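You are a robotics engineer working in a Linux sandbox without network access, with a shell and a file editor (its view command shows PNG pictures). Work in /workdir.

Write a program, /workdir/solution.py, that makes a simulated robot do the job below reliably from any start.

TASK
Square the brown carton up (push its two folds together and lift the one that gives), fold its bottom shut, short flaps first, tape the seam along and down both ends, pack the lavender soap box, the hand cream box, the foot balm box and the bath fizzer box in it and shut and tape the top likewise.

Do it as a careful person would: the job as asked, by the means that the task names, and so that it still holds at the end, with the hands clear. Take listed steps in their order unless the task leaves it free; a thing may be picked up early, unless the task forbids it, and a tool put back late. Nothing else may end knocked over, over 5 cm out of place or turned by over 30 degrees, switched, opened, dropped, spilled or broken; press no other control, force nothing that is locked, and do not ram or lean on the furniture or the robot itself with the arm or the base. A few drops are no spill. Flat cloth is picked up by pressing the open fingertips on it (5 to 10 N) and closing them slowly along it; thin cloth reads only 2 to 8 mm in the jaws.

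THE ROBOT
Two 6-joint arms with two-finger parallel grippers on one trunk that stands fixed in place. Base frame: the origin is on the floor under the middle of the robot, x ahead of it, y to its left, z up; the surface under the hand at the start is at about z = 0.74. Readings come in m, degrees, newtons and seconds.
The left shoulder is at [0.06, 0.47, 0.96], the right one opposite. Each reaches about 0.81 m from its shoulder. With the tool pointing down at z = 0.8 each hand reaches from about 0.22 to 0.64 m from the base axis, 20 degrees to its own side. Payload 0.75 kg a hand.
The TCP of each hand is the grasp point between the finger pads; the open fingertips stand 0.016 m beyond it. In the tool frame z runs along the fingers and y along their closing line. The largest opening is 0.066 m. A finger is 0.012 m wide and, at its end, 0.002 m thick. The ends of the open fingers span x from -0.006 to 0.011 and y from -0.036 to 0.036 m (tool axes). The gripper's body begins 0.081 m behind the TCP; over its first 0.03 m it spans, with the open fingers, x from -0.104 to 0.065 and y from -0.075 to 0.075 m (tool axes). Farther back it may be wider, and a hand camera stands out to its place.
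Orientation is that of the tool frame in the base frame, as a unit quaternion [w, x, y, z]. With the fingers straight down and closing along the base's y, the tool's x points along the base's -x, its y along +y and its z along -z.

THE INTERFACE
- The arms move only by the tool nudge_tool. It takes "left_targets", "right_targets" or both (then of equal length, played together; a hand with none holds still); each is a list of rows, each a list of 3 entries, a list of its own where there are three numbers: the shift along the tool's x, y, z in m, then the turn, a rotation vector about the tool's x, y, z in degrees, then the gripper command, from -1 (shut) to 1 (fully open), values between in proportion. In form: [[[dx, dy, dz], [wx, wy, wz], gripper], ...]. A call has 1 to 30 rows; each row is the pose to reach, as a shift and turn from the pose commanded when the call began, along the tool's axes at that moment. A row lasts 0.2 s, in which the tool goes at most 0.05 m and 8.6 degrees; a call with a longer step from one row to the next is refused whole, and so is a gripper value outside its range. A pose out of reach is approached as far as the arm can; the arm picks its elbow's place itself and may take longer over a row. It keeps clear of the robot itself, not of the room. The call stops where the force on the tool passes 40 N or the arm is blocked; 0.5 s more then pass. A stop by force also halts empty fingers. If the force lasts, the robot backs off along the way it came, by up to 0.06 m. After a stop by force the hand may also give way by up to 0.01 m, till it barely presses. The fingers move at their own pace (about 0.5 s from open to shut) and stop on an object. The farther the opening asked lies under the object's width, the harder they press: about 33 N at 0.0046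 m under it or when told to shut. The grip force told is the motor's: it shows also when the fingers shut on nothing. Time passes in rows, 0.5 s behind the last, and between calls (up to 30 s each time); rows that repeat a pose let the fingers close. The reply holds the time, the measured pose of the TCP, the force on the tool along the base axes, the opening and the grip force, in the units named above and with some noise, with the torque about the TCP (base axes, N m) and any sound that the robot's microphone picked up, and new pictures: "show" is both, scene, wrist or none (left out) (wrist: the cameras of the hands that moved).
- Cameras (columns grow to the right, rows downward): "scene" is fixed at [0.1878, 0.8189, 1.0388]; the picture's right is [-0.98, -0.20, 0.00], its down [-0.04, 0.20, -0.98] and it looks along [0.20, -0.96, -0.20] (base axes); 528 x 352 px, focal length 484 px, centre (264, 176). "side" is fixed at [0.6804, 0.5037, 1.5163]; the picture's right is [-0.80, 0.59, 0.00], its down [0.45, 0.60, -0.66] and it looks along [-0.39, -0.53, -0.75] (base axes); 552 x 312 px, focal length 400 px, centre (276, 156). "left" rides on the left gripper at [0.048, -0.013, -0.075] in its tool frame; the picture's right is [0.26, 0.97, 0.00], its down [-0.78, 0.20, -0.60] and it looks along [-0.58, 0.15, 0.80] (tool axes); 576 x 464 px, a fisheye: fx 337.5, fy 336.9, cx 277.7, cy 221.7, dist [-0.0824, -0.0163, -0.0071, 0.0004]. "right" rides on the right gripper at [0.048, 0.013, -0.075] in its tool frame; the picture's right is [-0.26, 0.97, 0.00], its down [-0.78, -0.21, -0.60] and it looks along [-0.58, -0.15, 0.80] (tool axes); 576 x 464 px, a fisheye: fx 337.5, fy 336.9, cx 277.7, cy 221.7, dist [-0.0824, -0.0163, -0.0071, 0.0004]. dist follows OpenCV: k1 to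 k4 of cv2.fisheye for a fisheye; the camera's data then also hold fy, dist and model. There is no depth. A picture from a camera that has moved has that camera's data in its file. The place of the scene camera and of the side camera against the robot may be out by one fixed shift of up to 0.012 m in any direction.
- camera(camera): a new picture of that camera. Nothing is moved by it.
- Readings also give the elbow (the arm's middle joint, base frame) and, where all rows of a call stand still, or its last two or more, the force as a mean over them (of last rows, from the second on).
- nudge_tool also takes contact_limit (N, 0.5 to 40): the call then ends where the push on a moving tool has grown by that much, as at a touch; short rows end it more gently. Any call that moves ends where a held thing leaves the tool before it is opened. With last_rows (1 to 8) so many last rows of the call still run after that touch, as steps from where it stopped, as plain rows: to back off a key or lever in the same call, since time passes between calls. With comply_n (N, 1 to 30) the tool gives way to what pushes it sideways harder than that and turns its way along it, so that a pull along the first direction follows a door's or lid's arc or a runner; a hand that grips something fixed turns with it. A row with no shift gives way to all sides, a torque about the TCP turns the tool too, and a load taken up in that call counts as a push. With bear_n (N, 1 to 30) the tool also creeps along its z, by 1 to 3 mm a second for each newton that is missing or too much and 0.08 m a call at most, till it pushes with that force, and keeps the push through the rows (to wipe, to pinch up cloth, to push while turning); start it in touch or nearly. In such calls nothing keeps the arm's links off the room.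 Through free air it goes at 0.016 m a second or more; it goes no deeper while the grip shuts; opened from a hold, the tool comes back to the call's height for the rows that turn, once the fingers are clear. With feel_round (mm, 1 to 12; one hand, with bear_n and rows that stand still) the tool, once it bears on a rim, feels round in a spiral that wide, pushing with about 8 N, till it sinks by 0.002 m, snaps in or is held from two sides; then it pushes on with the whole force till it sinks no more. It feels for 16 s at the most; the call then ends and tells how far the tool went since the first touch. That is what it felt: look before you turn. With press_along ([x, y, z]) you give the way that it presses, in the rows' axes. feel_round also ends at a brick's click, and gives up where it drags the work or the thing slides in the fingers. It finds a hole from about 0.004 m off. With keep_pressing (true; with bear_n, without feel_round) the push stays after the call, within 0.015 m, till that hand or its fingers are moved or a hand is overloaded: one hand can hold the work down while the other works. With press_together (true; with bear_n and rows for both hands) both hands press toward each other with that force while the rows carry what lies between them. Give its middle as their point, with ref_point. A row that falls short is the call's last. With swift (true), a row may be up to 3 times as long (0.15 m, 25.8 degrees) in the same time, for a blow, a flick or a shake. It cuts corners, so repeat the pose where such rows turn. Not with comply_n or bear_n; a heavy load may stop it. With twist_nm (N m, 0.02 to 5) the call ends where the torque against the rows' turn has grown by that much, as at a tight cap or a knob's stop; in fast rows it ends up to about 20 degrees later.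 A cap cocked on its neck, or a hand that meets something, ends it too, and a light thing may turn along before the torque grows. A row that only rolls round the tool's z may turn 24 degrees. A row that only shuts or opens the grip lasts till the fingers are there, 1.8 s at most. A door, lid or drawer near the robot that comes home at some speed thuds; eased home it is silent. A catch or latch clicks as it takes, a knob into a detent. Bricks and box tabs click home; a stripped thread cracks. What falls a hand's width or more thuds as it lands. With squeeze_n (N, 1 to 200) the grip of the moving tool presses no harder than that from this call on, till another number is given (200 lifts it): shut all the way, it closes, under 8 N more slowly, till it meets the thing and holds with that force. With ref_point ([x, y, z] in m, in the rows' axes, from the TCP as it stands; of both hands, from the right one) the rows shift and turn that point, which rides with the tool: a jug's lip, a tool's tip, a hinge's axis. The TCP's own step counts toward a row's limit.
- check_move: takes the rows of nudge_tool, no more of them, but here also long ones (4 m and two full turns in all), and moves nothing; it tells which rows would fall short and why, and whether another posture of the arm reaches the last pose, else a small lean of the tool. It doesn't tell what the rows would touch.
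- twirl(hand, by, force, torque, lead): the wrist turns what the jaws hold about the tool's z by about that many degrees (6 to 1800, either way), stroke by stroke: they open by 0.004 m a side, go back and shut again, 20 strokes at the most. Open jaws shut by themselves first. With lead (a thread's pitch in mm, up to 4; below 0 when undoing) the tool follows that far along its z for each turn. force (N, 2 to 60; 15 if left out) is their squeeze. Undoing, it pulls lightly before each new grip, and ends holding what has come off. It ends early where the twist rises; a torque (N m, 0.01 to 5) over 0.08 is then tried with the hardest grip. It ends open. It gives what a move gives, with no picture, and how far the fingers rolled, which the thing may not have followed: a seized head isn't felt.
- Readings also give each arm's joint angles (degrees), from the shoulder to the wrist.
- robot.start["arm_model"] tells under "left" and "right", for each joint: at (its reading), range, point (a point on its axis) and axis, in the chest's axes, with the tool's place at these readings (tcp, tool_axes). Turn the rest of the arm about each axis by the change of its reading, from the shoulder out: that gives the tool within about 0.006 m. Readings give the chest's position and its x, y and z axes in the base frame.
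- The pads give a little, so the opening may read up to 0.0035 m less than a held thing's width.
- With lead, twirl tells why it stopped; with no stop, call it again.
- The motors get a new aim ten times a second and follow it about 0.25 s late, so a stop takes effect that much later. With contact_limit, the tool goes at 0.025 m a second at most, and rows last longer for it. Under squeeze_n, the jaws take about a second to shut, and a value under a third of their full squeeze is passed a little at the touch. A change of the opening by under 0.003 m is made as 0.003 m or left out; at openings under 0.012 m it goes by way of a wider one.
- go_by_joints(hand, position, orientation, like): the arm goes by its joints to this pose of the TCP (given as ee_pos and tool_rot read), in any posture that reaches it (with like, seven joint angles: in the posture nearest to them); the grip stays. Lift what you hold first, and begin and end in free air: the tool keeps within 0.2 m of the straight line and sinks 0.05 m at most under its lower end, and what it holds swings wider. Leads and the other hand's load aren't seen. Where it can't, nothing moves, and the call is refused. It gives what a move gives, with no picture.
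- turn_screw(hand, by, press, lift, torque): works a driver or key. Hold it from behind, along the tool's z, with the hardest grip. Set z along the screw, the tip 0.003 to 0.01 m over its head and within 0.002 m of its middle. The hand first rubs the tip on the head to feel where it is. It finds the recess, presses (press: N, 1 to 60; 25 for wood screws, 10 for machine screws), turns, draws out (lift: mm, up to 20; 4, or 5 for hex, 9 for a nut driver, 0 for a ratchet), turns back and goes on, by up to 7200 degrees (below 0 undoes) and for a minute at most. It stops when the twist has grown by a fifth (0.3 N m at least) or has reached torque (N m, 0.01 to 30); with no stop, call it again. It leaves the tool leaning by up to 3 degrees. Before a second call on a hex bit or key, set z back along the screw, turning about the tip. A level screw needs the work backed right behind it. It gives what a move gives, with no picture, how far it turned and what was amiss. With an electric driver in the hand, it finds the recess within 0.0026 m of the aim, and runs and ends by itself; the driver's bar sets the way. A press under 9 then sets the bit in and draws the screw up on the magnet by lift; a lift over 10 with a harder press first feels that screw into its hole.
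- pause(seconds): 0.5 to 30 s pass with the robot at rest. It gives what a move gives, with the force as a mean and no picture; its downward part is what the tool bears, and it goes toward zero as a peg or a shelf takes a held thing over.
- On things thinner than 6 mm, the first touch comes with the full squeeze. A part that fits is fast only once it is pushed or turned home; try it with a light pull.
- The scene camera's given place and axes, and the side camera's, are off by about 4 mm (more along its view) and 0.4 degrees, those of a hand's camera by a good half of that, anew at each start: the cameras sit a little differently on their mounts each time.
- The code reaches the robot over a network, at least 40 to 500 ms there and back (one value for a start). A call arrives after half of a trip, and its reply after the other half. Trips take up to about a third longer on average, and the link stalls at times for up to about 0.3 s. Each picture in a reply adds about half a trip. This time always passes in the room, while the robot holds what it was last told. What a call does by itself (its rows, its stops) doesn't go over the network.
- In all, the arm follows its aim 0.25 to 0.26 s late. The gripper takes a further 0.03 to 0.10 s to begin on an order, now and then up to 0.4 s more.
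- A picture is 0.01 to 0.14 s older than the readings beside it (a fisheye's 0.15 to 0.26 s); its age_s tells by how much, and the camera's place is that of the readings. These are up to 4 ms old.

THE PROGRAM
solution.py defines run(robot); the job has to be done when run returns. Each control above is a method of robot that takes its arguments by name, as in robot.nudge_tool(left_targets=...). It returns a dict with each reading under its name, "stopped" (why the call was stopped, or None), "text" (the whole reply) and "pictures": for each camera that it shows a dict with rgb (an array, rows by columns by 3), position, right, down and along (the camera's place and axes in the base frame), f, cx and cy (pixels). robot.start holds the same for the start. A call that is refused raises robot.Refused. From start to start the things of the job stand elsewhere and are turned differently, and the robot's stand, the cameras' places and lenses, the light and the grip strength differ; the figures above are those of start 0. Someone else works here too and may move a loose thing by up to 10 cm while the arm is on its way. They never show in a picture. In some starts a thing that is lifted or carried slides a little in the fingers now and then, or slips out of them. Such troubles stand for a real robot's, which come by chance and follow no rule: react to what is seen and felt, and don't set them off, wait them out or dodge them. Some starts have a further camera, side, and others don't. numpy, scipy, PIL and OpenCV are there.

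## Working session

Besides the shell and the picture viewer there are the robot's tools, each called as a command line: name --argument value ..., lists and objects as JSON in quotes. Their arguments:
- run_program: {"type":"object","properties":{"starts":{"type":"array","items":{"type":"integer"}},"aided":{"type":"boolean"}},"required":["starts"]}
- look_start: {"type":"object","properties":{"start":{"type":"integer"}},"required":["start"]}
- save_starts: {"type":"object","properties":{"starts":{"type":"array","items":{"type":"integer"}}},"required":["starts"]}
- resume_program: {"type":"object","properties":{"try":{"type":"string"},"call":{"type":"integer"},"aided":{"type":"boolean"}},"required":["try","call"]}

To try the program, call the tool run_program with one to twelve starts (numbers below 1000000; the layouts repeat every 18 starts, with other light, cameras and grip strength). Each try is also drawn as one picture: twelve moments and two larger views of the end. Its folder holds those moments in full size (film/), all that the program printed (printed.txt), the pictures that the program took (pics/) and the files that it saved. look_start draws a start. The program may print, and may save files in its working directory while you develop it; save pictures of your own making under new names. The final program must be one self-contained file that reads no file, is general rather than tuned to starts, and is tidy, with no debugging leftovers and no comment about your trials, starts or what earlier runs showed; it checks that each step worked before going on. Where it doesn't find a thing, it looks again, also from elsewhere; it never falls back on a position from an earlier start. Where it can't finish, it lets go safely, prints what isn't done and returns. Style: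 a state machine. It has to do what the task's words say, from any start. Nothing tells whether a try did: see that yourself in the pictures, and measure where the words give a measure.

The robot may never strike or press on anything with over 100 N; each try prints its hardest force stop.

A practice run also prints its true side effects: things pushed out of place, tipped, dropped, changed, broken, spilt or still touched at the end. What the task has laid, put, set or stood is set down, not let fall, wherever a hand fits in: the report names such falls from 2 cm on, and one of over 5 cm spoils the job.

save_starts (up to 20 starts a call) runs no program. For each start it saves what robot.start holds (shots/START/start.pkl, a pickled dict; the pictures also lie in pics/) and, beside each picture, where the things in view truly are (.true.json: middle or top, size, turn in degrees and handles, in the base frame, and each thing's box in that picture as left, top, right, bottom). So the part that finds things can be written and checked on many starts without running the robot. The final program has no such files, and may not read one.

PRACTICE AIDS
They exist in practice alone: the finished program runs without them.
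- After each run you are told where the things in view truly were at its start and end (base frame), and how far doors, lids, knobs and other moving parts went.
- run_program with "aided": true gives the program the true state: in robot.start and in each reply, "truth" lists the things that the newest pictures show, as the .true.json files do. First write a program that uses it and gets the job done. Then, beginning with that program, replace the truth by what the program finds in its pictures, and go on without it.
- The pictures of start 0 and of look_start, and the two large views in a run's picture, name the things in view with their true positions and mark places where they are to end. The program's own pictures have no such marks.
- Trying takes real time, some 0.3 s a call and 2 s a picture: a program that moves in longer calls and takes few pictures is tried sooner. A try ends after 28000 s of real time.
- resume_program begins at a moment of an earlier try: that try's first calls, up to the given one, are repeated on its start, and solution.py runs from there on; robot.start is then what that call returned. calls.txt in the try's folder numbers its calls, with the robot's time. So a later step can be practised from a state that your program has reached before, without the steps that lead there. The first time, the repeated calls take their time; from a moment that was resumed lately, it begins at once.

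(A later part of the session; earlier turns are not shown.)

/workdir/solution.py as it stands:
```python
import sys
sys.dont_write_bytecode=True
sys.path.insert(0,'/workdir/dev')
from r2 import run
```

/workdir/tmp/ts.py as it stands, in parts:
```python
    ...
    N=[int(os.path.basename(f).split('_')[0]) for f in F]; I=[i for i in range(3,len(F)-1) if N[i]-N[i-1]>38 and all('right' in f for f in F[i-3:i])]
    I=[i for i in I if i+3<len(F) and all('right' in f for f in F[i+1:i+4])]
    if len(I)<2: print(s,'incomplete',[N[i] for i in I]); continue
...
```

resume_program --try "121_start78" --call 670

```text
start 78: the program ran to its end; ended at 1641 s after 113 calls; force stops 0; side effects: care tray was pushed out of place; picture: runs/125_start78/film.png
truly, at the start (base frame, m): lavender soap box middle [0.466, 0.273, 0.759], turned 172.0 degrees; brown carton inside top [0.321, -0.119, 0.813], turned -118.0 degrees; hand cream box middle [0.449, 0.189, 0.761], turned 172.0 degrees; foot balm box middle [0.33, 0.297, 0.758], turned 172.0 degrees; bath fizzer box middle [0.311, 0.213, 0.769], turned 172.0 degrees; brown carton left wall middle [0.374, -0.114, 0.748], turned to 2.0 degrees (shut 90.0, open 0.0); brown carton left bottom flap middle [0.302, -0.075, 0.748], turned to 0.0 degrees (shut 90.0, open 0.0); brown carton front bottom flap middle [0.284, -0.099, 0.742], turned to 0.0 degrees (shut 90.0, open 0.0); brown carton left top flap middle [0.447, -0.153, 0.748], turned to 0.0 degrees (shut 90.0, open 0.0); brown carton front top flap middle [0.436, -0.181, 0.742], turned to 0.0 degrees (shut 90.0, open 0.0); brown carton back wall middle [0.293, -0.263, 0.751], turned to 178.0 degrees (shut 90.0, open 0.0); brown carton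 back bottom flap middle [0.217, -0.222, 0.751], turned to 0.0 degrees (shut 90.0, open 0.0); brown carton back top flap middle [0.369, -0.304, 0.751], turned to 0.0 degrees (shut 90.0, open 0.0); brown carton right wall middle [0.279, -0.29, 0.744], turned to 2.0 degrees (shut 90.0, open 0.0); carton leaflet middle [0.616, -0.157, 0.873], turned -82.0 degrees; grey gift tray middle [0.393, 0.242, 0.746], turned 172.0 degrees
truly, at the end (base frame, m): brown carton middle [0.328, -0.187, 0.792], turned 162.0 degrees; brown carton right wall middle [0.251, -0.086, 0.792], turned to 88.1 degrees (shut 90.0, open 0.0); brown carton right top flap middle [0.285, -0.096, 0.837], turned to 93.2 degrees (shut 90.0, open 0.0); brown carton back top flap middle [0.357, -0.083, 0.843], turned to 90.5 degrees (shut 90.0, open 0.0); brown carton front top flap middle [0.339, -0.153, 0.843], turned to 90.4 degrees (shut 90.0, open 0.0); brown carton back wall middle [0.368, -0.049, 0.792], turned to 91.9 degrees (shut 90.0, open 0.0); brown carton left top flap middle [0.41, -0.139, 0.838], turned to 91.9 degrees (shut 90.0, open 0.0); brown carton left wall middle [0.445, -0.149, 0.792], turned to 88.1 degrees (shut 90.0, open 0.0); grey gift tray middle [0.4, 0.322, 0.746], turned 172.0 degrees
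truly, parts that move: brown carton left wall turns from 90 (shut) to 0 (open) degrees: 2 at the start, 2 to 88.1 on the way, 88.1 at the end; brown carton left bottom flap turns from 90 (shut) to 0 (open) degrees: 0 at the start, 0 to 0 on the way, 0 at the end; brown carton front bottom flap turns from 90 (shut) to 0 (open) degrees: 0 at the start, 0 to 0 on the way, 0 at the end; brown carton left top flap turns from 90 (shut) to 0 (open) degrees: 0 at the start, 0 to 96.6 on the way, 91.9 at the end; brown carton front top flap turns from 90 (shut) to 0 (open) degrees: 0 at the start, 0 to 90.6 on the way, 90.4 at the end; brown carton back wall turns from 90 (shut) to 0 (open) degrees: 178 at the start, 91.9 to 178 on the way, 91.9 at the end; brown carton back bottom flap turns from 90 (shut) to 0 (open) degrees: 0 at the start, 0 to 90.1 on the way, 90 at the end; brown carton back top flap turns from 90 (shut) to 0 (open) degrees: 0 at the start, 0 to 90.5 on the way, 90.5 at the end
ends [True, True]
```

```bash
cd /workdir; d=$(ls -d runs/1*_start78 | sort | tail -1); echo $d; cat $d/log.txt | sed 's/\.\([] ]\)/\1/g;s/  */ /g' | sed -n '/tape end/,$p'
```

```text
runs/125_start78
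>> tape end
 st 62 [94 -8 34] [8 0 0 0 0] err [ 0 -0 4] tw 0.0 F [-2 -5 -4] rip w0.0
 st 64 [ 94 -10 38] [82 0 0 0 0] err [-0 0 4] tw 0.0 F [-3 3 -3] w0.0
 st 65 [ 94 -10 16] [82 0 -5 0 0] err [ 1 -3 2] tw 0.0 F [-2 2 3] w0.0
 st 66 [104 -10 12] [81 0 -3 0 0] err [-1 -1 -1] tw 0.0 F [-1 2 1] w0.0
 st 67 [111 -10 12] [81 0 -3 0 0] err [-2 -2 6] tw 0.0 F [-2 3 -0] w0.0
 st 68 [124 -8 12] [81 0 0 0 0] err [-0 1 2] tw 0.0 F [ 2 -2 -8] w0.0
 st 69 [122 -8 -8] [80 0 0 0 15] err [-0 -1 5] tw 0.0 F [ 0 -1 -8] w0.0
 st 70 [122 -8 -8] [80 0 0 0 15] err [ 0 -1 1] tw 0.0 F [ 0 0 -9] w0.0
 st 71 [117 -8 -8] [81 -2 0 0 15] err [-1 -0 0] tw 0.0 F [ 0 3 -2] w0.0
 st 72 [114 -8 -14] [79 -4 0 0 15] err [-4 1 0] tw 0.0 F [ 9 -4 -8] rip w0.0
 st 73 [113 -8 -24] [73 -5 0 0 15] err [-4 1 1] tw 0.0 F [ 9 -3 -7] w0.0
 st 74 [113 -8 -37] [65 -5 0 0 15] err [-2 1 1] tw 0.1 F [ 8 -4 -6] rip w0.0
 st 75 [114 -8 -37] [60 -3 0 0 0] err [-0 2 2] tw 0.1 F [ 6 -4 -7] w0.0
 st 76 [116 -8 -37] [45 -3 0 0 0] err [3 1 0] tw 0.1 F [ 4 -5 -7] w0.0
 st 77 [118 -8 -37] [35 -3 0 0 0] err [3 2 0] tw 0.1 F [ 4 -5 -6] snap w0.0
>> return gun
 st 78 [130 -8 -31] [35 0 0 0 0] err [ 2 -5 7] tw 0.1 F [-1 -2 -8] w0.0
 st 79 [130 -8 40] [40 0 0 0 0] err [ 1 -2 6] tw 0.1 F [-0 -0 -8] w0.0
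 carton 102 [ 0.348 -0.119 0.845] 162.6 [45 91 66 79] 0.8
```

```bash
cd /workdir && cp dev/sol.py solution.py && python3 tmp/lint.py && cd tmp && python3 - <<'E'
s=open('ts.py').read()
s=s.replace("I=[i for i in I if i+3<len(F) and all('right' in f for f in F[i+1:i+4])]","I=[next((j for j in range(i,min(i+5,len(F)-3),2) if all('right' in f for f in F[j+1:j+4])),None) for i in I]; I=[i for i in I if i]")
open('ts.py','w').write(s)
E
python3 ts.py 121 83 84 92
```

```text
lines 3081 max len 120
over120 []
trailing []
no doc __init__ 205
unused local is_mat b
no doc __init__ 1011
```

View /tmp/ts.png

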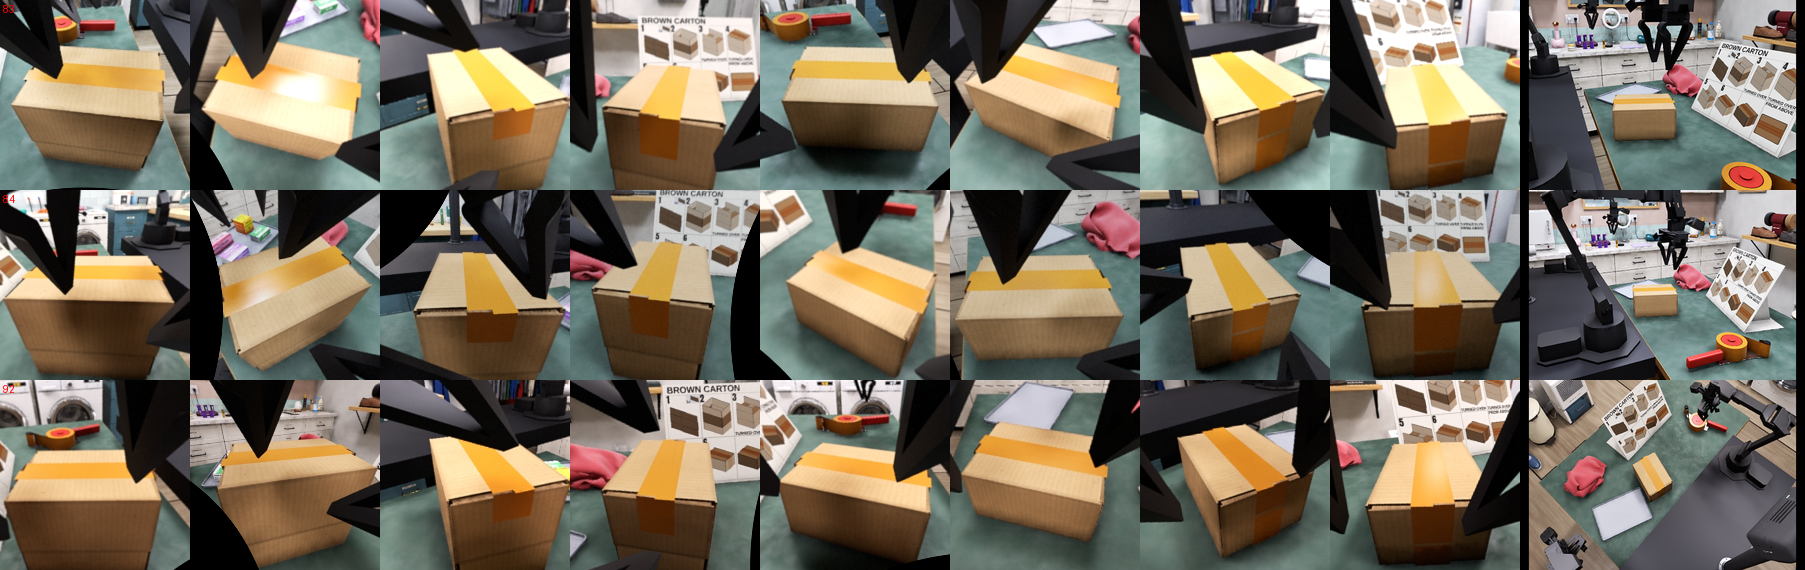

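run_program --starts '[86,93,94,95,96,97,98,99,100,101,102,104]'

```text
start 86: the program ran to its end; ended at 1699 s after 660 calls; force stops 0; side effects: none; picture: runs/126_start86/film.png
truly, at the start (base frame, m): brown carton middle [0.365, -0.209, 0.742], turned -107.0 degrees; lavender soap box middle [0.522, 0.08, 0.759], turned 95.0 degrees; brown carton inside top [0.323, -0.196, 0.813], turned -107.0 degrees; hand cream box middle [0.437, 0.079, 0.761], turned 95.0 degrees; foot balm box middle [0.516, 0.217, 0.758], turned 95.0 degrees; bath fizzer box middle [0.431, 0.218, 0.769], turned 95.0 degrees; brown carton left top flap middle [0.453, -0.203, 0.748], turned to 0.0 degrees (shut 90.0, open 0.0); brown carton front top flap middle [0.448, -0.233, 0.742], turned to 0.0 degrees (shut 90.0, open 0.0); brown carton left wall middle [0.374, -0.18, 0.748], turned to 2.0 degrees (shut 90.0, open 0.0); brown carton back top flap middle [0.408, -0.367, 0.751], turned to 0.0 degrees (shut 90.0, open 0.0); grey gift tray middle [0.477, 0.144, 0.746], turned 95.0 degrees; brown carton back wall middle [0.326, -0.343, 0.751], turned to 178.0 degrees (shut 90.0, open 0.0); brown carton left bottom flap middle [0.295, -0.156, 0.748], turned to 0.0 degrees (shut 90.0, open 0.0); brown carton front bottom flap middle [0.283, -0.184, 0.742], turned to 0.0 degrees (shut 90.0, open 0.0); brown carton right top flap middle [0.396, -0.395, 0.744], turned to -0.0 degrees (shut 90.0, open 0.0); brown carton right wall middle [0.317, -0.372, 0.744], turned to 2.0 degrees (shut 90.0, open 0.0)
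truly, at the end (base frame, m): brown carton middle [0.361, -0.18, 0.792], turned 160.0 degrees; lavender soap box middle [0.43, -0.146, 0.762], turned 72.0 degrees; brown carton inside top [0.385, -0.112, 0.748], turned 160.0 degrees; hand cream box middle [0.396, -0.071, 0.764], turned -18.0 degrees; foot balm box middle [0.322, -0.113, 0.761], turned 72.0 degrees; bath fizzer box middle [0.373, -0.131, 0.768], turned 71.0 degrees; tape gun middle [0.354, -0.644, 0.769], turned -5.0 degrees; brown carton front top flap middle [0.373, -0.146, 0.843], turned to 90.2 degrees (shut 90.0, open 0.0); brown carton left top flap middle [0.444, -0.135, 0.839], turned to 90.5 degrees (shut 90.0, open 0.0); brown carton right top flap middle [0.32, -0.087, 0.838], turned to 92.1 degrees (shut 90.0, open 0.0); brown carton back top flap middle [0.391, -0.076, 0.843], turned to 90.4 degrees (shut 90.0, open 0.0); brown carton left wall middle [0.478, -0.145, 0.792], turned to 87.3 degrees (shut 90.0, open 0.0); brown carton front bottom flap middle [0.373, -0.146, 0.742], turned to 90.0 degrees (shut 90.0, open 0.0)
truly, parts that move: brown carton left top flap turns from 90 (shut) to 0 (open) degrees: 0 at the start, 0 to 149.8 on the way, 90.5 at the end; brown carton front top flap turns from 90 (shut) to 0 (open) degrees: 0 at the start, -152.1 to 90.4 on the way, 90.2 at the end; brown carton left wall turns from 90 (shut) to 0 (open) degrees: 2 at the start, 2 to 135 on the way, 87.3 at the end; brown carton back top flap turns from 90 (shut) to 0 (open) degrees: 0 at the start, -152.5 to 90.4 on the way, 90.4 at the end; brown carton back wall turns from 90 (shut) to 0 (open) degrees: 178 at the start, 45 to 178 on the way, 92.7 at the end; brown carton left bottom flap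 turns from 90 (shut) to 0 (open) degrees: 0 at the start, 0 to 159.8 on the way, 89.7 at the end; brown carton front bottom flap turns from 90 (shut) to 0 (open) degrees: 0 at the start, -1.4 to 90.5 on the way, 90 at the end; brown carton right top flap turns from 90 (shut) to 0 (open) degrees: -0 at the start, -0 to 153.3 on the way, 92.1 at the end
survey
calibrate
take stock
clear tray
align flat
sight flat
open flat
straighten
stand up
fold short flaps
bend long flaps
fold long flaps
fetch gun
tape
tape end
return gun
check tape
turn over
spread flaps
pick box
set box
pick box
set box
pick box
set box
pick box
set box
fold short flaps
bend long flaps
fold long flaps
fetch gun
tape
tape end
return gun
check tape
clear carton
check gun
return tray
finish

start 93: the program ran to its end; ended at 1382 s after 630 calls; force stops 0; side effects: none; picture: runs/126_start93/film.png
truly, at the start (base frame, m): lavender soap box middle [0.347, 0.253, 0.759], turned -85.0 degrees; brown carton inside top [0.427, -0.112, 0.813], turned -103.0 degrees; hand cream box middle [0.432, 0.255, 0.761], turned -85.0 degrees; foot balm box middle [0.355, 0.115, 0.758], turned -85.0 degrees; bath fizzer box middle [0.44, 0.115, 0.769], turned -85.0 degrees; brown carton back bottom flap middle [0.355, -0.239, 0.751], turned to 0.0 degrees (shut 90.0, open 0.0); brown carton back wall middle [0.439, -0.258, 0.751], turned to 178.0 degrees (shut 90.0, open 0.0); brown carton front bottom flap middle [0.386, -0.103, 0.742], turned to 0.0 degrees (shut 90.0, open 0.0); brown carton right bottom flap middle [0.352, -0.269, 0.744], turned to -0.0 degrees (shut 90.0, open 0.0); brown carton left bottom flap middle [0.396, -0.074, 0.748], turned to 0.0 degrees (shut 90.0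, open 0.0); brown carton right wall middle [0.433, -0.288, 0.744], turned to 2.0 degrees (shut 90.0, open 0.0); brown carton left wall middle [0.477, -0.092, 0.748], turned to 2.0 degrees (shut 90.0, open 0.0); brown carton back top flap middle [0.524, -0.277, 0.751], turned to 0.0 degrees (shut 90.0, open 0.0); brown carton front top flap middle [0.554, -0.141, 0.742], turned to 0.0 degrees (shut 90.0, open 0.0); brown carton right top flap middle [0.513, -0.306, 0.744], turned to -0.0 degrees (shut 90.0, open 0.0); grey gift tray middle [0.393, 0.189, 0.746], turned -85.0 degrees
truly, at the end (base frame, m): brown carton middle [0.365, -0.176, 0.792], turned 160.0 degrees; lavender soap box middle [0.431, -0.151, 0.762], turned -110.0 degrees; brown carton inside top [0.39, -0.109, 0.748], turned 160.0 degrees; hand cream box middle [0.401, -0.069, 0.764], turned 159.0 degrees; foot balm box middle [0.324, -0.108, 0.761], turned -109.0 degrees; bath fizzer box middle [0.375, -0.129, 0.77], turned -109.0 degrees; tape gun middle [0.444, -0.504, 0.769], turned 5.0 degrees; brown carton front top flap middle [0.377, -0.142, 0.843], turned to 90.2 degrees (shut 90.0, open 0.0); grey gift tray middle [0.391, 0.183, 0.746], turned -86.0 degrees; brown carton left top flap middle [0.449, -0.132, 0.839], turned to 90.5 degrees (shut 90.0, open 0.0); brown carton right top flap middle [0.326, -0.083, 0.838], turned to 91.7 degrees (shut 90.0, open 0.0); brown carton back top flap middle [0.397, -0.073, 0.843], turned to 90.4 degrees (shut 90.0, open 0.0); brown carton left wall middle [0.483, -0.143, 0.792], turned to 87.6 degrees (shut 90.0, open 0.0); brown carton front bottom flap middle [0.377, -0.142, 0.742], turned to 90.0 degrees (shut 90.0, open 0.0)
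truly, parts that move: brown carton back bottom flap turns from 90 (shut) to 0 (open) degrees: 0 at the start, -6.5 to 90.6 on the way, 90 at the end; brown carton back wall turns from 90 (shut) to 0 (open) degrees: 178 at the start, 45 to 178 on the way, 92.4 at the end; brown carton front bottom flap turns from 90 (shut) to 0 (open) degrees: 0 at the start, -0.2 to 90.5 on the way, 90 at the end; brown carton right bottom flap turns from 90 (shut) to 0 (open) degrees: -0 at the start, -0 to 163.5 on the way, 89.7 at the end; brown carton left bottom flap turns from 90 (shut) to 0 (open) degrees: 0 at the start, 0 to 155 on the way, 89.7 at the end; brown carton right wall turns from 90 (shut) to 0 (open) degrees: 2 at the start, 2 to 135 on the way, 87.6 at the end; brown carton left wall turns from 90 (shut) to 0 (open) degrees: 2 at the start, 2 to 135 on the way, 87.6 at the end; brown carton back top flap turns from 90 (shut) to 0 (open) degrees: 0 at the start, -152.1 to 90.4 on the way, 90.4 at the end
survey
calibrate
take stock
clear tray
align flat
sight flat
open flat
straighten
stand up
fold short flaps
bend long flaps
fold long flaps
fetch gun
tape
tape end
return gun
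check tape
turn over
spread flaps
pick box
set box
pick box
set box
pick box
set box
pick box
set box
fold short flaps
bend long flaps
fold long flaps
fetch gun
tape
tape end
return gun
check tape
clear carton
check gun
return tray
finish

start 94: the program ran to its end; ended at 1469 s after 730 calls; force stops 0; side effects: none; picture: runs/126_start94/film.png
truly, at the start (base frame, m): brown carton middle [0.417, -0.106, 0.742], turned -78.0 degrees; lavender soap box middle [0.43, 0.198, 0.759], turned 6.0 degrees; brown carton inside top [0.373, -0.116, 0.813], turned -78.0 degrees; hand cream box middle [0.427, 0.283, 0.761], turned 6.0 degrees; foot balm box middle [0.567, 0.207, 0.758], turned 6.0 degrees; bath fizzer box middle [0.566, 0.293, 0.769], turned 6.0 degrees; brown carton left bottom flap middle [0.33, -0.095, 0.748], turned to 0.0 degrees (shut 90.0, open 0.0); brown carton front bottom flap middle [0.332, -0.125, 0.742], turned to 0.0 degrees (shut 90.0, open 0.0); brown carton left wall middle [0.41, -0.077, 0.748], turned to 2.0 degrees (shut 90.0, open 0.0); brown carton back bottom flap middle [0.363, -0.262, 0.751], turned to 0.0 degrees (shut 90.0, open 0.0); brown carton left top flap middle [0.491, -0.059, 0.748], turned to 0.0 degrees (shut 90.0, open 0.0); brown carton back wall middle [0.447, -0.243, 0.751], turned to 178.0 degrees (shut 90.0, open 0.0); brown carton front top flap middle [0.501, -0.088, 0.742], turned to 0.0 degrees (shut 90.0, open 0.0); grey gift tray middle [0.493, 0.245, 0.746], turned 6.0 degrees; brown carton right bottom flap middle [0.373, -0.29, 0.744], turned to -0.0 degrees (shut 90.0, open 0.0); brown carton right wall middle [0.453, -0.273, 0.744], turned to 2.0 degrees (shut 90.0,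 open 0.0)
truly, at the end (base frame, m): brown carton middle [0.354, -0.173, 0.792], turned 160.0 degrees; lavender soap box middle [0.417, -0.144, 0.762], turned 70.0 degrees; brown carton inside top [0.379, -0.106, 0.748], turned 160.0 degrees; hand cream box middle [0.384, -0.062, 0.764], turned -21.0 degrees; foot balm box middle [0.308, -0.104, 0.761], turned 72.0 degrees; bath fizzer box middle [0.364, -0.121, 0.77], turned -19.0 degrees; brown carton front top flap middle [0.367, -0.14, 0.843], turned to 90.3 degrees (shut 90.0, open 0.0); grey gift tray middle [0.494, 0.243, 0.746], turned 7.0 degrees; brown carton left top flap middle [0.438, -0.129, 0.838], turned to 91.8 degrees (shut 90.0, open 0.0); tape gun middle [0.57, -0.451, 0.769], turned -16.0 degrees; brown carton right top flap middle [0.315, -0.081, 0.838], turned to 91.4 degrees (shut 90.0, open 0.0); brown carton left wall middle [0.472, -0.14, 0.792], turned to 87.2 degrees (shut 90.0, open 0.0); brown carton back top flap middle [0.386, -0.07, 0.843], turned to 90.4 degrees (shut 90.0, open 0.0); brown carton front bottom flap middle [0.367, -0.14, 0.742], turned to 90.0 degrees (shut 90.0, open 0.0)
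truly, parts that move: brown carton left bottom flap turns from 90 (shut) to 0 (open) degrees: 0 at the start, 0 to 155.6 on the way, 89.7 at the end; brown carton front bottom flap turns from 90 (shut) to 0 (open) degrees: 0 at the start, 0 to 90.5 on the way, 90 at the end; brown carton left wall turns from 90 (shut) to 0 (open) degrees: 2 at the start, 2 to 135 on the way, 87.2 at the end; brown carton back bottom flap turns from 90 (shut) to 0 (open) degrees: 0 at the start, -6.2 to 90.7 on the way, 90 at the end; brown carton left top flap turns from 90 (shut) to 0 (open) degrees: 0 at the start, 0 to 149.6 on the way, 91.8 at the end; brown carton back wall turns from 90 (shut) to 0 (open) degrees: 178 at the start, 45 to 178 on the way, 92.8 at the end; brown carton front top flap turns from 90 (shut) to 0 (open) degrees: 0 at the start, -153.3 to 90.6 on the way, 90.3 at the end; brown carton right bottom flap turns from 90 (shut) to 0 (open) degrees: -0 at the start, -0 to 170.9 on the way, 89.7 at the end
survey
calibrate
take stock
clear tray
align flat
sight flat
open flat
straighten
stand up
fold short flaps
bend long flaps
fold long flaps
fetch gun
tape
tape end
return gun
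check tape
turn over
spread flaps
pick box
set box
pick box
set box
pick box
set box
pick box
set box
fold short flaps
bend long flaps
fold long flaps
fetch gun
tape
tape end
return gun
check tape
clear carton
check gun
return tray
finish

start 95: the program ran to its end; ended at 1832 s after 835 calls; force stops 0; side effects: none; picture: runs/126_start95/film.png
truly, at the start (base frame, m): brown carton middle [0.452, -0.243, 0.742], turned -113.0 degrees; lavender soap box middle [0.405, 0.017, 0.759], turned 37.0 degrees; brown carton inside top [0.411, -0.225, 0.813], turned -113.0 degrees; hand cream box middle [0.359, 0.089, 0.761], turned 37.0 degrees; foot balm box middle [0.518, 0.096, 0.758], turned 37.0 degrees; bath fizzer box middle [0.474, 0.169, 0.769], turned 37.0 degrees; brown carton back wall middle [0.398, -0.371, 0.751], turned to 178.0 degrees (shut 90.0, open 0.0); brown carton back top flap middle [0.477, -0.405, 0.751], turned to 0.0 degrees (shut 90.0, open 0.0); brown carton right wall middle [0.386, -0.399, 0.744], turned to 2.0 degrees (shut 90.0, open 0.0); brown carton right top flap middle [0.462, -0.431, 0.744], turned to -0.0 degrees (shut 90.0, open 0.0); brown carton back bottom flap middle [0.318, -0.338, 0.751], turned to 0.0 degrees (shut 90.0, open 0.0); brown carton front top flap middle [0.532, -0.276, 0.742], turned to 0.0 degrees (shut 90.0, open 0.0); brown carton left wall middle [0.464, -0.215, 0.748], turned to 2.0 degrees (shut 90.0, open 0.0); brown carton right bottom flap middle [0.31, -0.367, 0.744], turned to -0.0 degrees (shut 90.0, open 0.0); brown carton left top flap middle [0.54, -0.247, 0.748], turned to 0.0 degrees (shut 90.0, open 0.0); brown carton front bottom flap middle [0.373, -0.209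, 0.742], turned to 0.0 degrees (shut 90.0, open 0.0)
truly, at the end (base frame, m): brown carton middle [0.344, -0.236, 0.792], turned 170.0 degrees; lavender soap box middle [0.407, -0.199, 0.762], turned 80.0 degrees; brown carton inside top [0.356, -0.165, 0.748], turned 170.0 degrees; hand cream box middle [0.365, -0.127, 0.764], turned -10.0 degrees; foot balm box middle [0.288, -0.176, 0.761], turned 80.0 degrees; bath fizzer box middle [0.35, -0.181, 0.768], turned -10.0 degrees; brown carton front top flap middle [0.35, -0.201, 0.843], turned to 90.3 degrees (shut 90.0, open 0.0); brown carton left top flap middle [0.418, -0.177, 0.839], turned to 90.4 degrees (shut 90.0, open 0.0); brown carton right top flap middle [0.288, -0.152, 0.837], turned to 92.8 degrees (shut 90.0, open 0.0); tape gun middle [0.497, -0.55, 0.769], turned 22.0 degrees; brown carton back top flap middle [0.356, -0.128, 0.843], turned to 90.4 degrees (shut 90.0, open 0.0); brown carton front bottom flap middle [0.35, -0.201, 0.742], turned to 90.0 degrees (shut 90.0, open 0.0); brown carton left wall middle [0.454, -0.182, 0.792], turned to 87.2 degrees (shut 90.0, open 0.0); brown carton right wall middle [0.253, -0.147, 0.792], turned to 87.2 degrees (shut 90.0, open 0.0); brown carton left bottom flap middle [0.418, -0.177, 0.745], turned to 89.7 degrees (shut 90.0, open 0.0); brown carton right bottom flap middle [0.288, -0.152, 0.745], turned to 89.7 degrees (shut 90.0, open 0.0)
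truly, parts that move: brown carton back wall turns from 90 (shut) to 0 (open) degrees: 178 at the start, 45 to 178 on the way, 92.8 at the end; brown carton back top flap turns from 90 (shut) to 0 (open) degrees: 0 at the start, -154.4 to 90.4 on the way, 90.4 at the end; brown carton right wall turns from 90 (shut) to 0 (open) degrees: 2 at the start, 2 to 135 on the way, 87.2 at the end; brown carton right top flap turns from 90 (shut) to 0 (open) degrees: -0 at the start, -0 to 153.8 on the way, 92.8 at the end; brown carton back bottom flap turns from 90 (shut) to 0 (open) degrees: 0 at the start, -8.8 to 90.5 on the way, 90 at the end; brown carton front top flap turns from 90 (shut) to 0 (open) degrees: 0 at the start, -151.1 to 90.6 on the way, 90.3 at the end; brown carton left wall turns from 90 (shut) to 0 (open) degrees: 2 at the start, 2 to 135 on the way, 87.2 at the end; brown carton right bottom flap turns from 90 (shut) to 0 (open) degrees: -0 at the start, -0 to 162.6 on the way, 89.7 at the end
survey
calibrate
take stock
clear tray
align flat
sight flat
align flat
sight flat
open flat
straighten
stand up
fold short flaps
bend long flaps
fold long flaps
fetch gun
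tape
tape end
return gun
check tape
turn over
spread flaps
pick box
set box
pick box
set box
pick box
set box
pick box
set box
fold short flaps
bend long flaps
fold long flaps
fetch gun
  failed: the hands were stopped: stopped in row 6 (right hand): the held thing left the tool; the commanded pose is now the measured one
draw back
look again
bend long flaps
fold long flaps
fetch gun
tape
tape end
return gun
check tape
clear carton
check gun
return tray
finish

start 96: the program ran to its end; ended at 1493 s after 633 calls; force stops 0; side effects: none; picture: runs/126_start96/film.png
truly, at the start (base frame, m): brown carton middle [0.36, -0.14, 0.742], turned -118.0 degrees; lavender soap box middle [0.466, 0.273, 0.759], turned 172.0 degrees; brown carton inside top [0.321, -0.119, 0.813], turned -118.0 degrees; hand cream box middle [0.449, 0.189, 0.761], turned 172.0 degrees; foot balm box middle [0.33, 0.296, 0.758], turned 172.0 degrees; bath fizzer box middle [0.311, 0.213, 0.769], turned 172.0 degrees; brown carton left wall middle [0.374, -0.114, 0.748], turned to 2.0 degrees (shut 90.0, open 0.0); brown carton left bottom flap middle [0.302, -0.075, 0.748], turned to 0.0 degrees (shut 90.0, open 0.0); brown carton front bottom flap middle [0.284, -0.099, 0.742], turned to 0.0 degrees (shut 90.0, open 0.0); brown carton left top flap middle [0.447, -0.153, 0.748], turned to 0.0 degrees (shut 90.0, open 0.0); grey gift tray middle [0.393, 0.242, 0.746], turned 172.0 degrees; brown carton back wall middle [0.293, -0.263, 0.751], turned to 178.0 degrees (shut 90.0, open 0.0); brown carton front top flap middle [0.436, -0.182, 0.742], turned to 0.0 degrees (shut 90.0, open 0.0); brown carton back bottom flap middle [0.217, -0.222, 0.751], turned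 to 0.0 degrees (shut 90.0, open 0.0); brown carton back top flap middle [0.369, -0.305, 0.751], turned to 0.0 degrees (shut 90.0, open 0.0); carton leaflet middle [0.616, -0.158, 0.873], turned -82.0 degrees
truly, at the end (base frame, m): brown carton middle [0.328, -0.183, 0.792], turned 154.0 degrees; lavender soap box middle [0.401, -0.163, 0.762], turned 65.0 degrees; brown carton inside top [0.359, -0.119, 0.748], turned 154.0 degrees; hand cream box middle [0.379, -0.083, 0.764], turned 155.0 degrees; foot balm box middle [0.3, -0.114, 0.761], turned 61.0 degrees; bath fizzer box middle [0.349, -0.133, 0.769], turned 153.0 degrees; grey gift tray middle [0.394, 0.253, 0.746], turned 172.0 degrees; brown carton front top flap middle [0.343, -0.151, 0.843], turned to 90.2 degrees (shut 90.0, open 0.0); tape gun middle [0.531, -0.465, 0.769], turned -3.0 degrees; brown carton left top flap middle [0.416, -0.148, 0.839], turned to 90.5 degrees (shut 90.0, open 0.0); brown carton left wall middle [0.449, -0.163, 0.792], turned to 87.9 degrees (shut 90.0, open 0.0); brown carton right top flap middle [0.298, -0.087, 0.838], turned to 91.7 degrees (shut 90.0, open 0.0); brown carton back top flap middle [0.371, -0.084, 0.843], turned to 90.4 degrees (shut 90.0, open 0.0); brown carton front bottom flap middle [0.343, -0.151, 0.742], turned to 90.0 degrees (shut 90.0, open 0.0)
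truly, parts that move: brown carton left wall turns from 90 (shut) to 0 (open) degrees: 2 at the start, 2 to 135 on the way, 87.9 at the end; brown carton left bottom flap turns from 90 (shut) to 0 (open) degrees: 0 at the start, 0 to 156.3 on the way, 89.7 at the end; brown carton front bottom flap turns from 90 (shut) to 0 (open) degrees: 0 at the start, -1.5 to 90.5 on the way, 90 at the end; brown carton left top flap turns from 90 (shut) to 0 (open) degrees: 0 at the start, 0 to 144.5 on the way, 90.5 at the end; brown carton back wall turns from 90 (shut) to 0 (open) degrees: 178 at the start, 45 to 178 on the way, 92.1 at the end; brown carton front top flap turns from 90 (shut) to 0 (open) degrees: 0 at the start, -153.4 to 90.4 on the way, 90.2 at the end; brown carton back bottom flap turns from 90 (shut) to 0 (open) degrees: 0 at the start, -7.8 to 90.6 on the way, 90 at the end; brown carton back top flap turns from 90 (shut) to 0 (open) degrees: 0 at the start, -154.9 to 90.4 on the way, 90.4 at the end
survey
calibrate
take stock
clear tray
align flat
sight flat
open flat
straighten
stand up
fold short flaps
bend long flaps
fold long flaps
fetch gun
tape
tape end
return gun
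check tape
turn over
spread flaps
pick box
set box
pick box
set box
pick box
set box
pick box
set box
fold short flaps
bend long flaps
fold long flaps
fetch gun
tape
tape end
return gun
check tape
clear carton
check gun
return tray
finish

start 97: the program ran to its end; ended at 1539 s after 649 calls; force stops 0; side effects: none; picture: runs/126_start97/film.png
truly, at the start (base frame, m): brown carton middle [0.406, -0.129, 0.742], turned -107.0 degrees; lavender soap box middle [0.333, 0.228, 0.759], turned -19.0 degrees; brown carton inside top [0.363, -0.116, 0.813], turned -107.0 degrees; hand cream box middle [0.366, 0.306, 0.761], turned -19.0 degrees; foot balm box middle [0.462, 0.179, 0.758], turned -19.0 degrees; bath fizzer box middle [0.497, 0.257, 0.769], turned -19.0 degrees; brown carton left bottom flap middle [0.336, -0.076, 0.748], turned to 0.0 degrees (shut 90.0, open 0.0); brown carton front bottom flap middle [0.323, -0.103, 0.742], turned to 0.0 degrees (shut 90.0, open 0.0); brown carton left wall middle [0.415, -0.1, 0.748], turned to 2.0 degrees (shut 90.0, open 0.0); brown carton back bottom flap middle [0.282, -0.237, 0.751], turned to 0.0 degrees (shut 90.0, open 0.0); grey gift tray middle [0.41, 0.244, 0.746], turned -19.0 degrees; brown carton back wall middle [0.364, -0.263, 0.751], turned to 178.0 degrees (shut 90.0, open 0.0); brown carton left top flap middle [0.494, -0.125, 0.748], turned to 0.0 degrees (shut 90.0, open 0.0); brown carton front top flap middle [0.488, -0.155, 0.742], turned to 0.0 degrees (shut 90.0, open 0.0); brown carton back top flap middle [0.447, -0.288, 0.751], turned to 0.0 degrees (shut 90.0, open 0.0); carton leaflet middle [0.727, -0.152, 0.873], turned -99.0 degrees
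truly, at the end (base frame, m): brown carton middle [0.352, -0.172, 0.792], turned 161.0 degrees; brown carton inside top [0.375, -0.104, 0.748], turned 161.0 degrees; hand cream box middle [0.381, -0.065, 0.764], turned 161.0 degrees; foot balm box middle [0.313, -0.104, 0.761], turned -109.0 degrees; bath fizzer box middle [0.364, -0.121, 0.769], turned -19.0 degrees; grey gift tray middle [0.416, 0.257, 0.746], turned -18.0 degrees; brown carton front top flap middle [0.363, -0.138, 0.843], turned to 90.4 degrees (shut 90.0, open 0.0); brown carton left top flap middle [0.435, -0.126, 0.838], turned to 91.0 degrees (shut 90.0, open 0.0); brown carton right top flap middle [0.31, -0.081, 0.837], turned to 93.0 degrees (shut 90.0, open 0.0); tape gun middle [0.596, -0.513, 0.769], turned -19.0 degrees; brown carton left wall middle [0.469, -0.136, 0.792], turned to 87.9 degrees (shut 90.0, open 0.0); brown carton back top flap middle [0.382, -0.068, 0.843], turned to 90.4 degrees (shut 90.0, open 0.0); brown carton front bottom flap middle [0.363, -0.138, 0.742], turned to 90.0 degrees (shut 90.0, open 0.0)
truly, parts that move: brown carton left bottom flap turns from 90 (shut) to 0 (open) degrees: 0 at the start, 0 to 163.6 on the way, 89.7 at the end; brown carton front bottom flap turns from 90 (shut) to 0 (open) degrees: 0 at the start, -2.1 to 90.9 on the way, 90 at the end; brown carton left wall turns from 90 (shut) to 0 (open) degrees: 2 at the start, 2 to 135 on the way, 87.9 at the end; brown carton back bottom flap turns from 90 (shut) to 0 (open) degrees: 0 at the start, -7.4 to 90.6 on the way, 90 at the end; brown carton back wall turns from 90 (shut) to 0 (open) degrees: 178 at the start, 45 to 178 on the way, 92.1 at the end; brown carton left top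 flap turns from 90 (shut) to 0 (open) degrees: 0 at the start, 0 to 149.5 on the way, 91 at the end; brown carton front top flap turns from 90 (shut) to 0 (open) degrees: 0 at the start, -153.5 to 90.6 on the way, 90.4 at the end; brown carton back top flap turns from 90 (shut) to 0 (open) degrees: 0 at the start, -152.3 to 90.5 on the way, 90.4 at the end
survey
calibrate
take stock
clear tray
align flat
sight flat
open flat
straighten
stand up
fold short flaps
bend long flaps
fold long flaps
fetch gun
tape
tape end
return gun
check tape
turn over
spread flaps
pick box
set box
pick box
set box
pick box
set box
pick box
set box
fold short flaps
bend long flaps
fold long flaps
fetch gun
tape
tape end
return gun
check tape
clear carton
check gun
return tray
finish

start 98: the program ran to its end; ended at 1807 s after 775 calls; force stops 0; side effects: none; picture: runs/126_start98/film.png
truly, at the start (base frame, m): lavender soap box middle [0.605, 0.171, 0.759], turned 156.0 degrees; brown carton inside top [0.463, -0.235, 0.813], turned -73.0 degrees; hand cream box middle [0.565, 0.095, 0.761], turned 156.0 degrees; foot balm box middle [0.48, 0.231, 0.758], turned 156.0 degrees; bath fizzer box middle [0.439, 0.156, 0.769], turned 156.0 degrees; brown carton left bottom flap middle [0.418, -0.218, 0.748], turned to 0.0 degrees (shut 90.0, open 0.0); brown carton front bottom flap middle [0.423, -0.248, 0.742], turned to 0.0 degrees (shut 90.0, open 0.0); brown carton left wall middle [0.497, -0.194, 0.748], turned to 2.0 degrees (shut 90.0, open 0.0); brown carton back bottom flap middle [0.464, -0.381, 0.751], turned to 0.0 degrees (shut 90.0, open 0.0); brown carton right bottom flap middle [0.477, -0.409, 0.744], turned to -0.0 degrees (shut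 90.0, open 0.0); brown carton back wall middle [0.547, -0.356, 0.751], turned to 178.0 degrees (shut 90.0, open 0.0); brown carton left top flap middle [0.576, -0.169, 0.748], turned to 0.0 degrees (shut 90.0, open 0.0); brown carton front top flap middle [0.589, -0.197, 0.742], turned to 0.0 degrees (shut 90.0, open 0.0); brown carton right wall middle [0.556, -0.385, 0.744], turned to 2.0 degrees (shut 90.0, open 0.0); brown carton back top flap middle [0.63, -0.331, 0.751], turned to 0.0 degrees (shut 90.0, open 0.0)
truly, at the end (base frame, m): brown carton middle [0.367, -0.181, 0.792], turned 161.0 degrees; lavender soap box middle [0.436, -0.151, 0.762], turned 70.0 degrees; brown carton inside top [0.391, -0.113, 0.748], turned 161.0 degrees; hand cream box middle [0.411, -0.077, 0.764], turned -20.0 degrees; foot balm box middle [0.33, -0.116, 0.761], turned 69.0 degrees; bath fizzer box middle [0.38, -0.133, 0.769], turned 161.0 degrees; brown carton front top flap middle [0.379, -0.147, 0.843], turned to 90.3 degrees (shut 90.0, open 0.0); tape gun middle [0.541, -0.581, 0.769], turned 11.0 degrees; brown carton left top flap middle [0.451, -0.136, 0.839], turned to 90.7 degrees (shut 90.0, open 0.0); brown carton right top flap middle [0.327, -0.089, 0.837], turned to 92.8 degrees (shut 90.0, open 0.0); brown carton back top flap middle [0.398, -0.077, 0.843], turned to 90.4 degrees (shut 90.0, open 0.0); brown carton front bottom flap middle [0.379, -0.147, 0.742], turned to 90.0 degrees (shut 90.0, open 0.0); brown carton left wall middle [0.485, -0.146, 0.792], turned to 87.6 degrees (shut 90.0, open 0.0)
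truly, parts that move: brown carton left bottom flap turns from 90 (shut) to 0 (open) degrees: 0 at the start, 0 to 170.1 on the way, 89.7 at the end; brown carton front bottom flap turns from 90 (shut) to 0 (open) degrees: 0 at the start, -1.4 to 91 on the way, 90 at the end; brown carton left wall turns from 90 (shut) to 0 (open) degrees: 2 at the start, 2 to 135 on the way, 87.6 at the end; brown carton back bottom flap turns from 90 (shut) to 0 (open) degrees: 0 at the start, -7.6 to 90.6 on the way, 90 at the end; brown carton right bottom flap turns from 90 (shut) to 0 (open) degrees: -0 at the start, -0 to 165.3 on the way, 89.7 at the end; brown carton back wall turns from 90 (shut) to 0 (open) degrees: 178 at the start, 45 to 178 on the way, 92.4 at the end; brown carton left top flap turns from 90 (shut) to 0 (open) degrees: 0 at the start, 0 to 144.4 on the way, 90.7 at the end; brown carton front top flap turns from 90 (shut) to 0 (open) degrees: 0 at the start, -152.2 to 90.6 on the way, 90.3 at the end
survey
calibrate
take stock
clear tray
align flat
sight flat
align flat
sight flat
open flat
straighten
stand up
fold short flaps
bend long flaps
fold long flaps
fetch gun
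tape
tape end
return gun
check tape
turn over
spread flaps
pick box
set box
pick box
set box
pick box
set box
pick box
set box
fold short flaps
bend long flaps
fold long flaps
fetch gun
tape
tape end
return gun
check tape
clear carton
check gun
return tray
finish

start 99: the program ran to its end; ended at 1415 s after 684 calls; force stops 0; side effects: none; picture: runs/126_start99/film.png
truly, at the start (base frame, m): brown carton middle [0.348, -0.218, 0.742], turned -80.0 degrees; lavender soap box middle [0.432, 0.017, 0.759], turned 102.0 degrees; brown carton inside top [0.304, -0.225, 0.813], turned -80.0 degrees; hand cream box middle [0.348, 0.004, 0.761], turned 102.0 degrees; foot balm box middle [0.408, 0.152, 0.758], turned 102.0 degrees; bath fizzer box middle [0.323, 0.142, 0.769], turned 102.0 degrees; brown carton back top flap middle [0.456, -0.342, 0.751], turned to 0.0 degrees (shut 90.0, open 0.0); brown carton back wall middle [0.371, -0.356, 0.751], turned to 178.0 degrees (shut 90.0, open 0.0); tape gun middle [0.451, -0.531, 0.769], turned 6.0 degrees; brown carton back bottom flap middle [0.286, -0.37, 0.751], turned to 0.0 degrees (shut 90.0, open 0.0); brown carton front top flap middle [0.433, -0.204, 0.742], turned to 0.0 degrees (shut 90.0, open 0.0); grey gift tray middle [0.379, 0.075, 0.746], turned 102.0 degrees; brown carton left top flap middle [0.424, -0.175, 0.748], turned to 0.0 degrees (shut 90.0, open 0.0); brown carton left wall middle [0.343, -0.188, 0.748], turned to 2.0 degrees (shut 90.0, open 0.0); brown carton front bottom flap middle [0.263, -0.232, 0.742], turned to 0.0 degrees (shut 90.0, open 0.0); carton leaflet middle [0.679, -0.205, 0.873], turned -109.0 degrees
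truly, at the end (base frame, m): brown carton middle [0.33, -0.262, 0.792], turned 172.0 degrees; lavender soap box middle [0.393, -0.22, 0.762], turned 83.0 degrees; brown carton inside top [0.34, -0.191, 0.748], turned 172.0 degrees; hand cream box middle [0.35, -0.15, 0.764], turned -8.0 degrees; foot balm box middle [0.281, -0.207, 0.761], turned 82.0 degrees; bath fizzer box middle [0.334, -0.215, 0.768], turned 82.0 degrees; brown carton front top flap middle [0.335, -0.227, 0.843], turned to 90.3 degrees (shut 90.0, open 0.0); brown carton left top flap middle [0.403, -0.202, 0.839], turned to 90.3 degrees (shut 90.0, open 0.0); brown carton right top flap middle [0.272, -0.18, 0.838], turned to 91.4 degrees (shut 90.0, open 0.0); tape gun middle [0.456, -0.529, 0.769], turned 5.0 degrees; brown carton back top flap middle [0.34, -0.155, 0.843], turned to 90.4 degrees (shut 90.0, open 0.0); brown carton right wall middle [0.237, -0.176, 0.792], turned to 87.8 degrees (shut 90.0, open 0.0); brown carton left wall middle [0.438, -0.206, 0.792], turned to 87.8 degrees (shut 90.0, open 0.0); brown carton front bottom flap middle [0.335, -0.227, 0.742], turned to 90.0 degrees (shut 90.0, open 0.0); brown carton left bottom flap middle [0.403, -0.202, 0.745], turned to 89.7 degrees (shut 90.0, open 0.0); brown carton back wall middle [0.345, -0.12, 0.792], turned to 92.2 degrees (shut 90.0, open 0.0)
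truly, parts that move: brown carton back top flap turns from 90 (shut) to 0 (open) degrees: 0 at the start, -154.1 to 90.4 on the way, 90.4 at the end; brown carton back wall turns from 90 (shut) to 0 (open) degrees: 178 at the start, 45 to 178 on the way, 92.2 at the end; brown carton back bottom flap turns from 90 (shut) to 0 (open) degrees: 0 at the start, -7.1 to 90.6 on the way, 90 at the end; brown carton front top flap turns from 90 (shut) to 0 (open) degrees: 0 at the start, -152.3 to 90.4 on the way, 90.3 at the end; brown carton left top flap turns from 90 (shut) to 0 (open) degrees: 0 at the start, 0 to 144.5 on the way, 90.3 at the end; brown carton left wall turns from 90 (shut) to 0 (open) degrees: 2 at the start, 2 to 135 on the way, 87.8 at the end; brown carton front bottom flap turns from 90 (shut) to 0 (open) degrees: 0 at the start, -0.3 to 90.5 on the way, 90 at the end; brown carton left bottom flap turns from 90 (shut) to 0 (open) degrees: 0 at the start, 0 to 153 on the way, 89.7 at the end
survey
calibrate
take stock
clear tray
align flat
sight flat
open flat
straighten
stand up
fold short flaps
bend long flaps
fold long flaps
fetch gun
tape
tape end
return gun
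check tape
turn over
spread flaps
pick box
set box
pick box
set box
pick box
set box
pick box
set box
fold short flaps
bend long flaps
fold long flaps
fetch gun
tape
tape end
return gun
check tape
clear carton
check gun
return tray
finish

start 100: the program ran to its end; ended at 1391 s after 630 calls; force stops 0; side effects: none; picture: runs/126_start100/film.png
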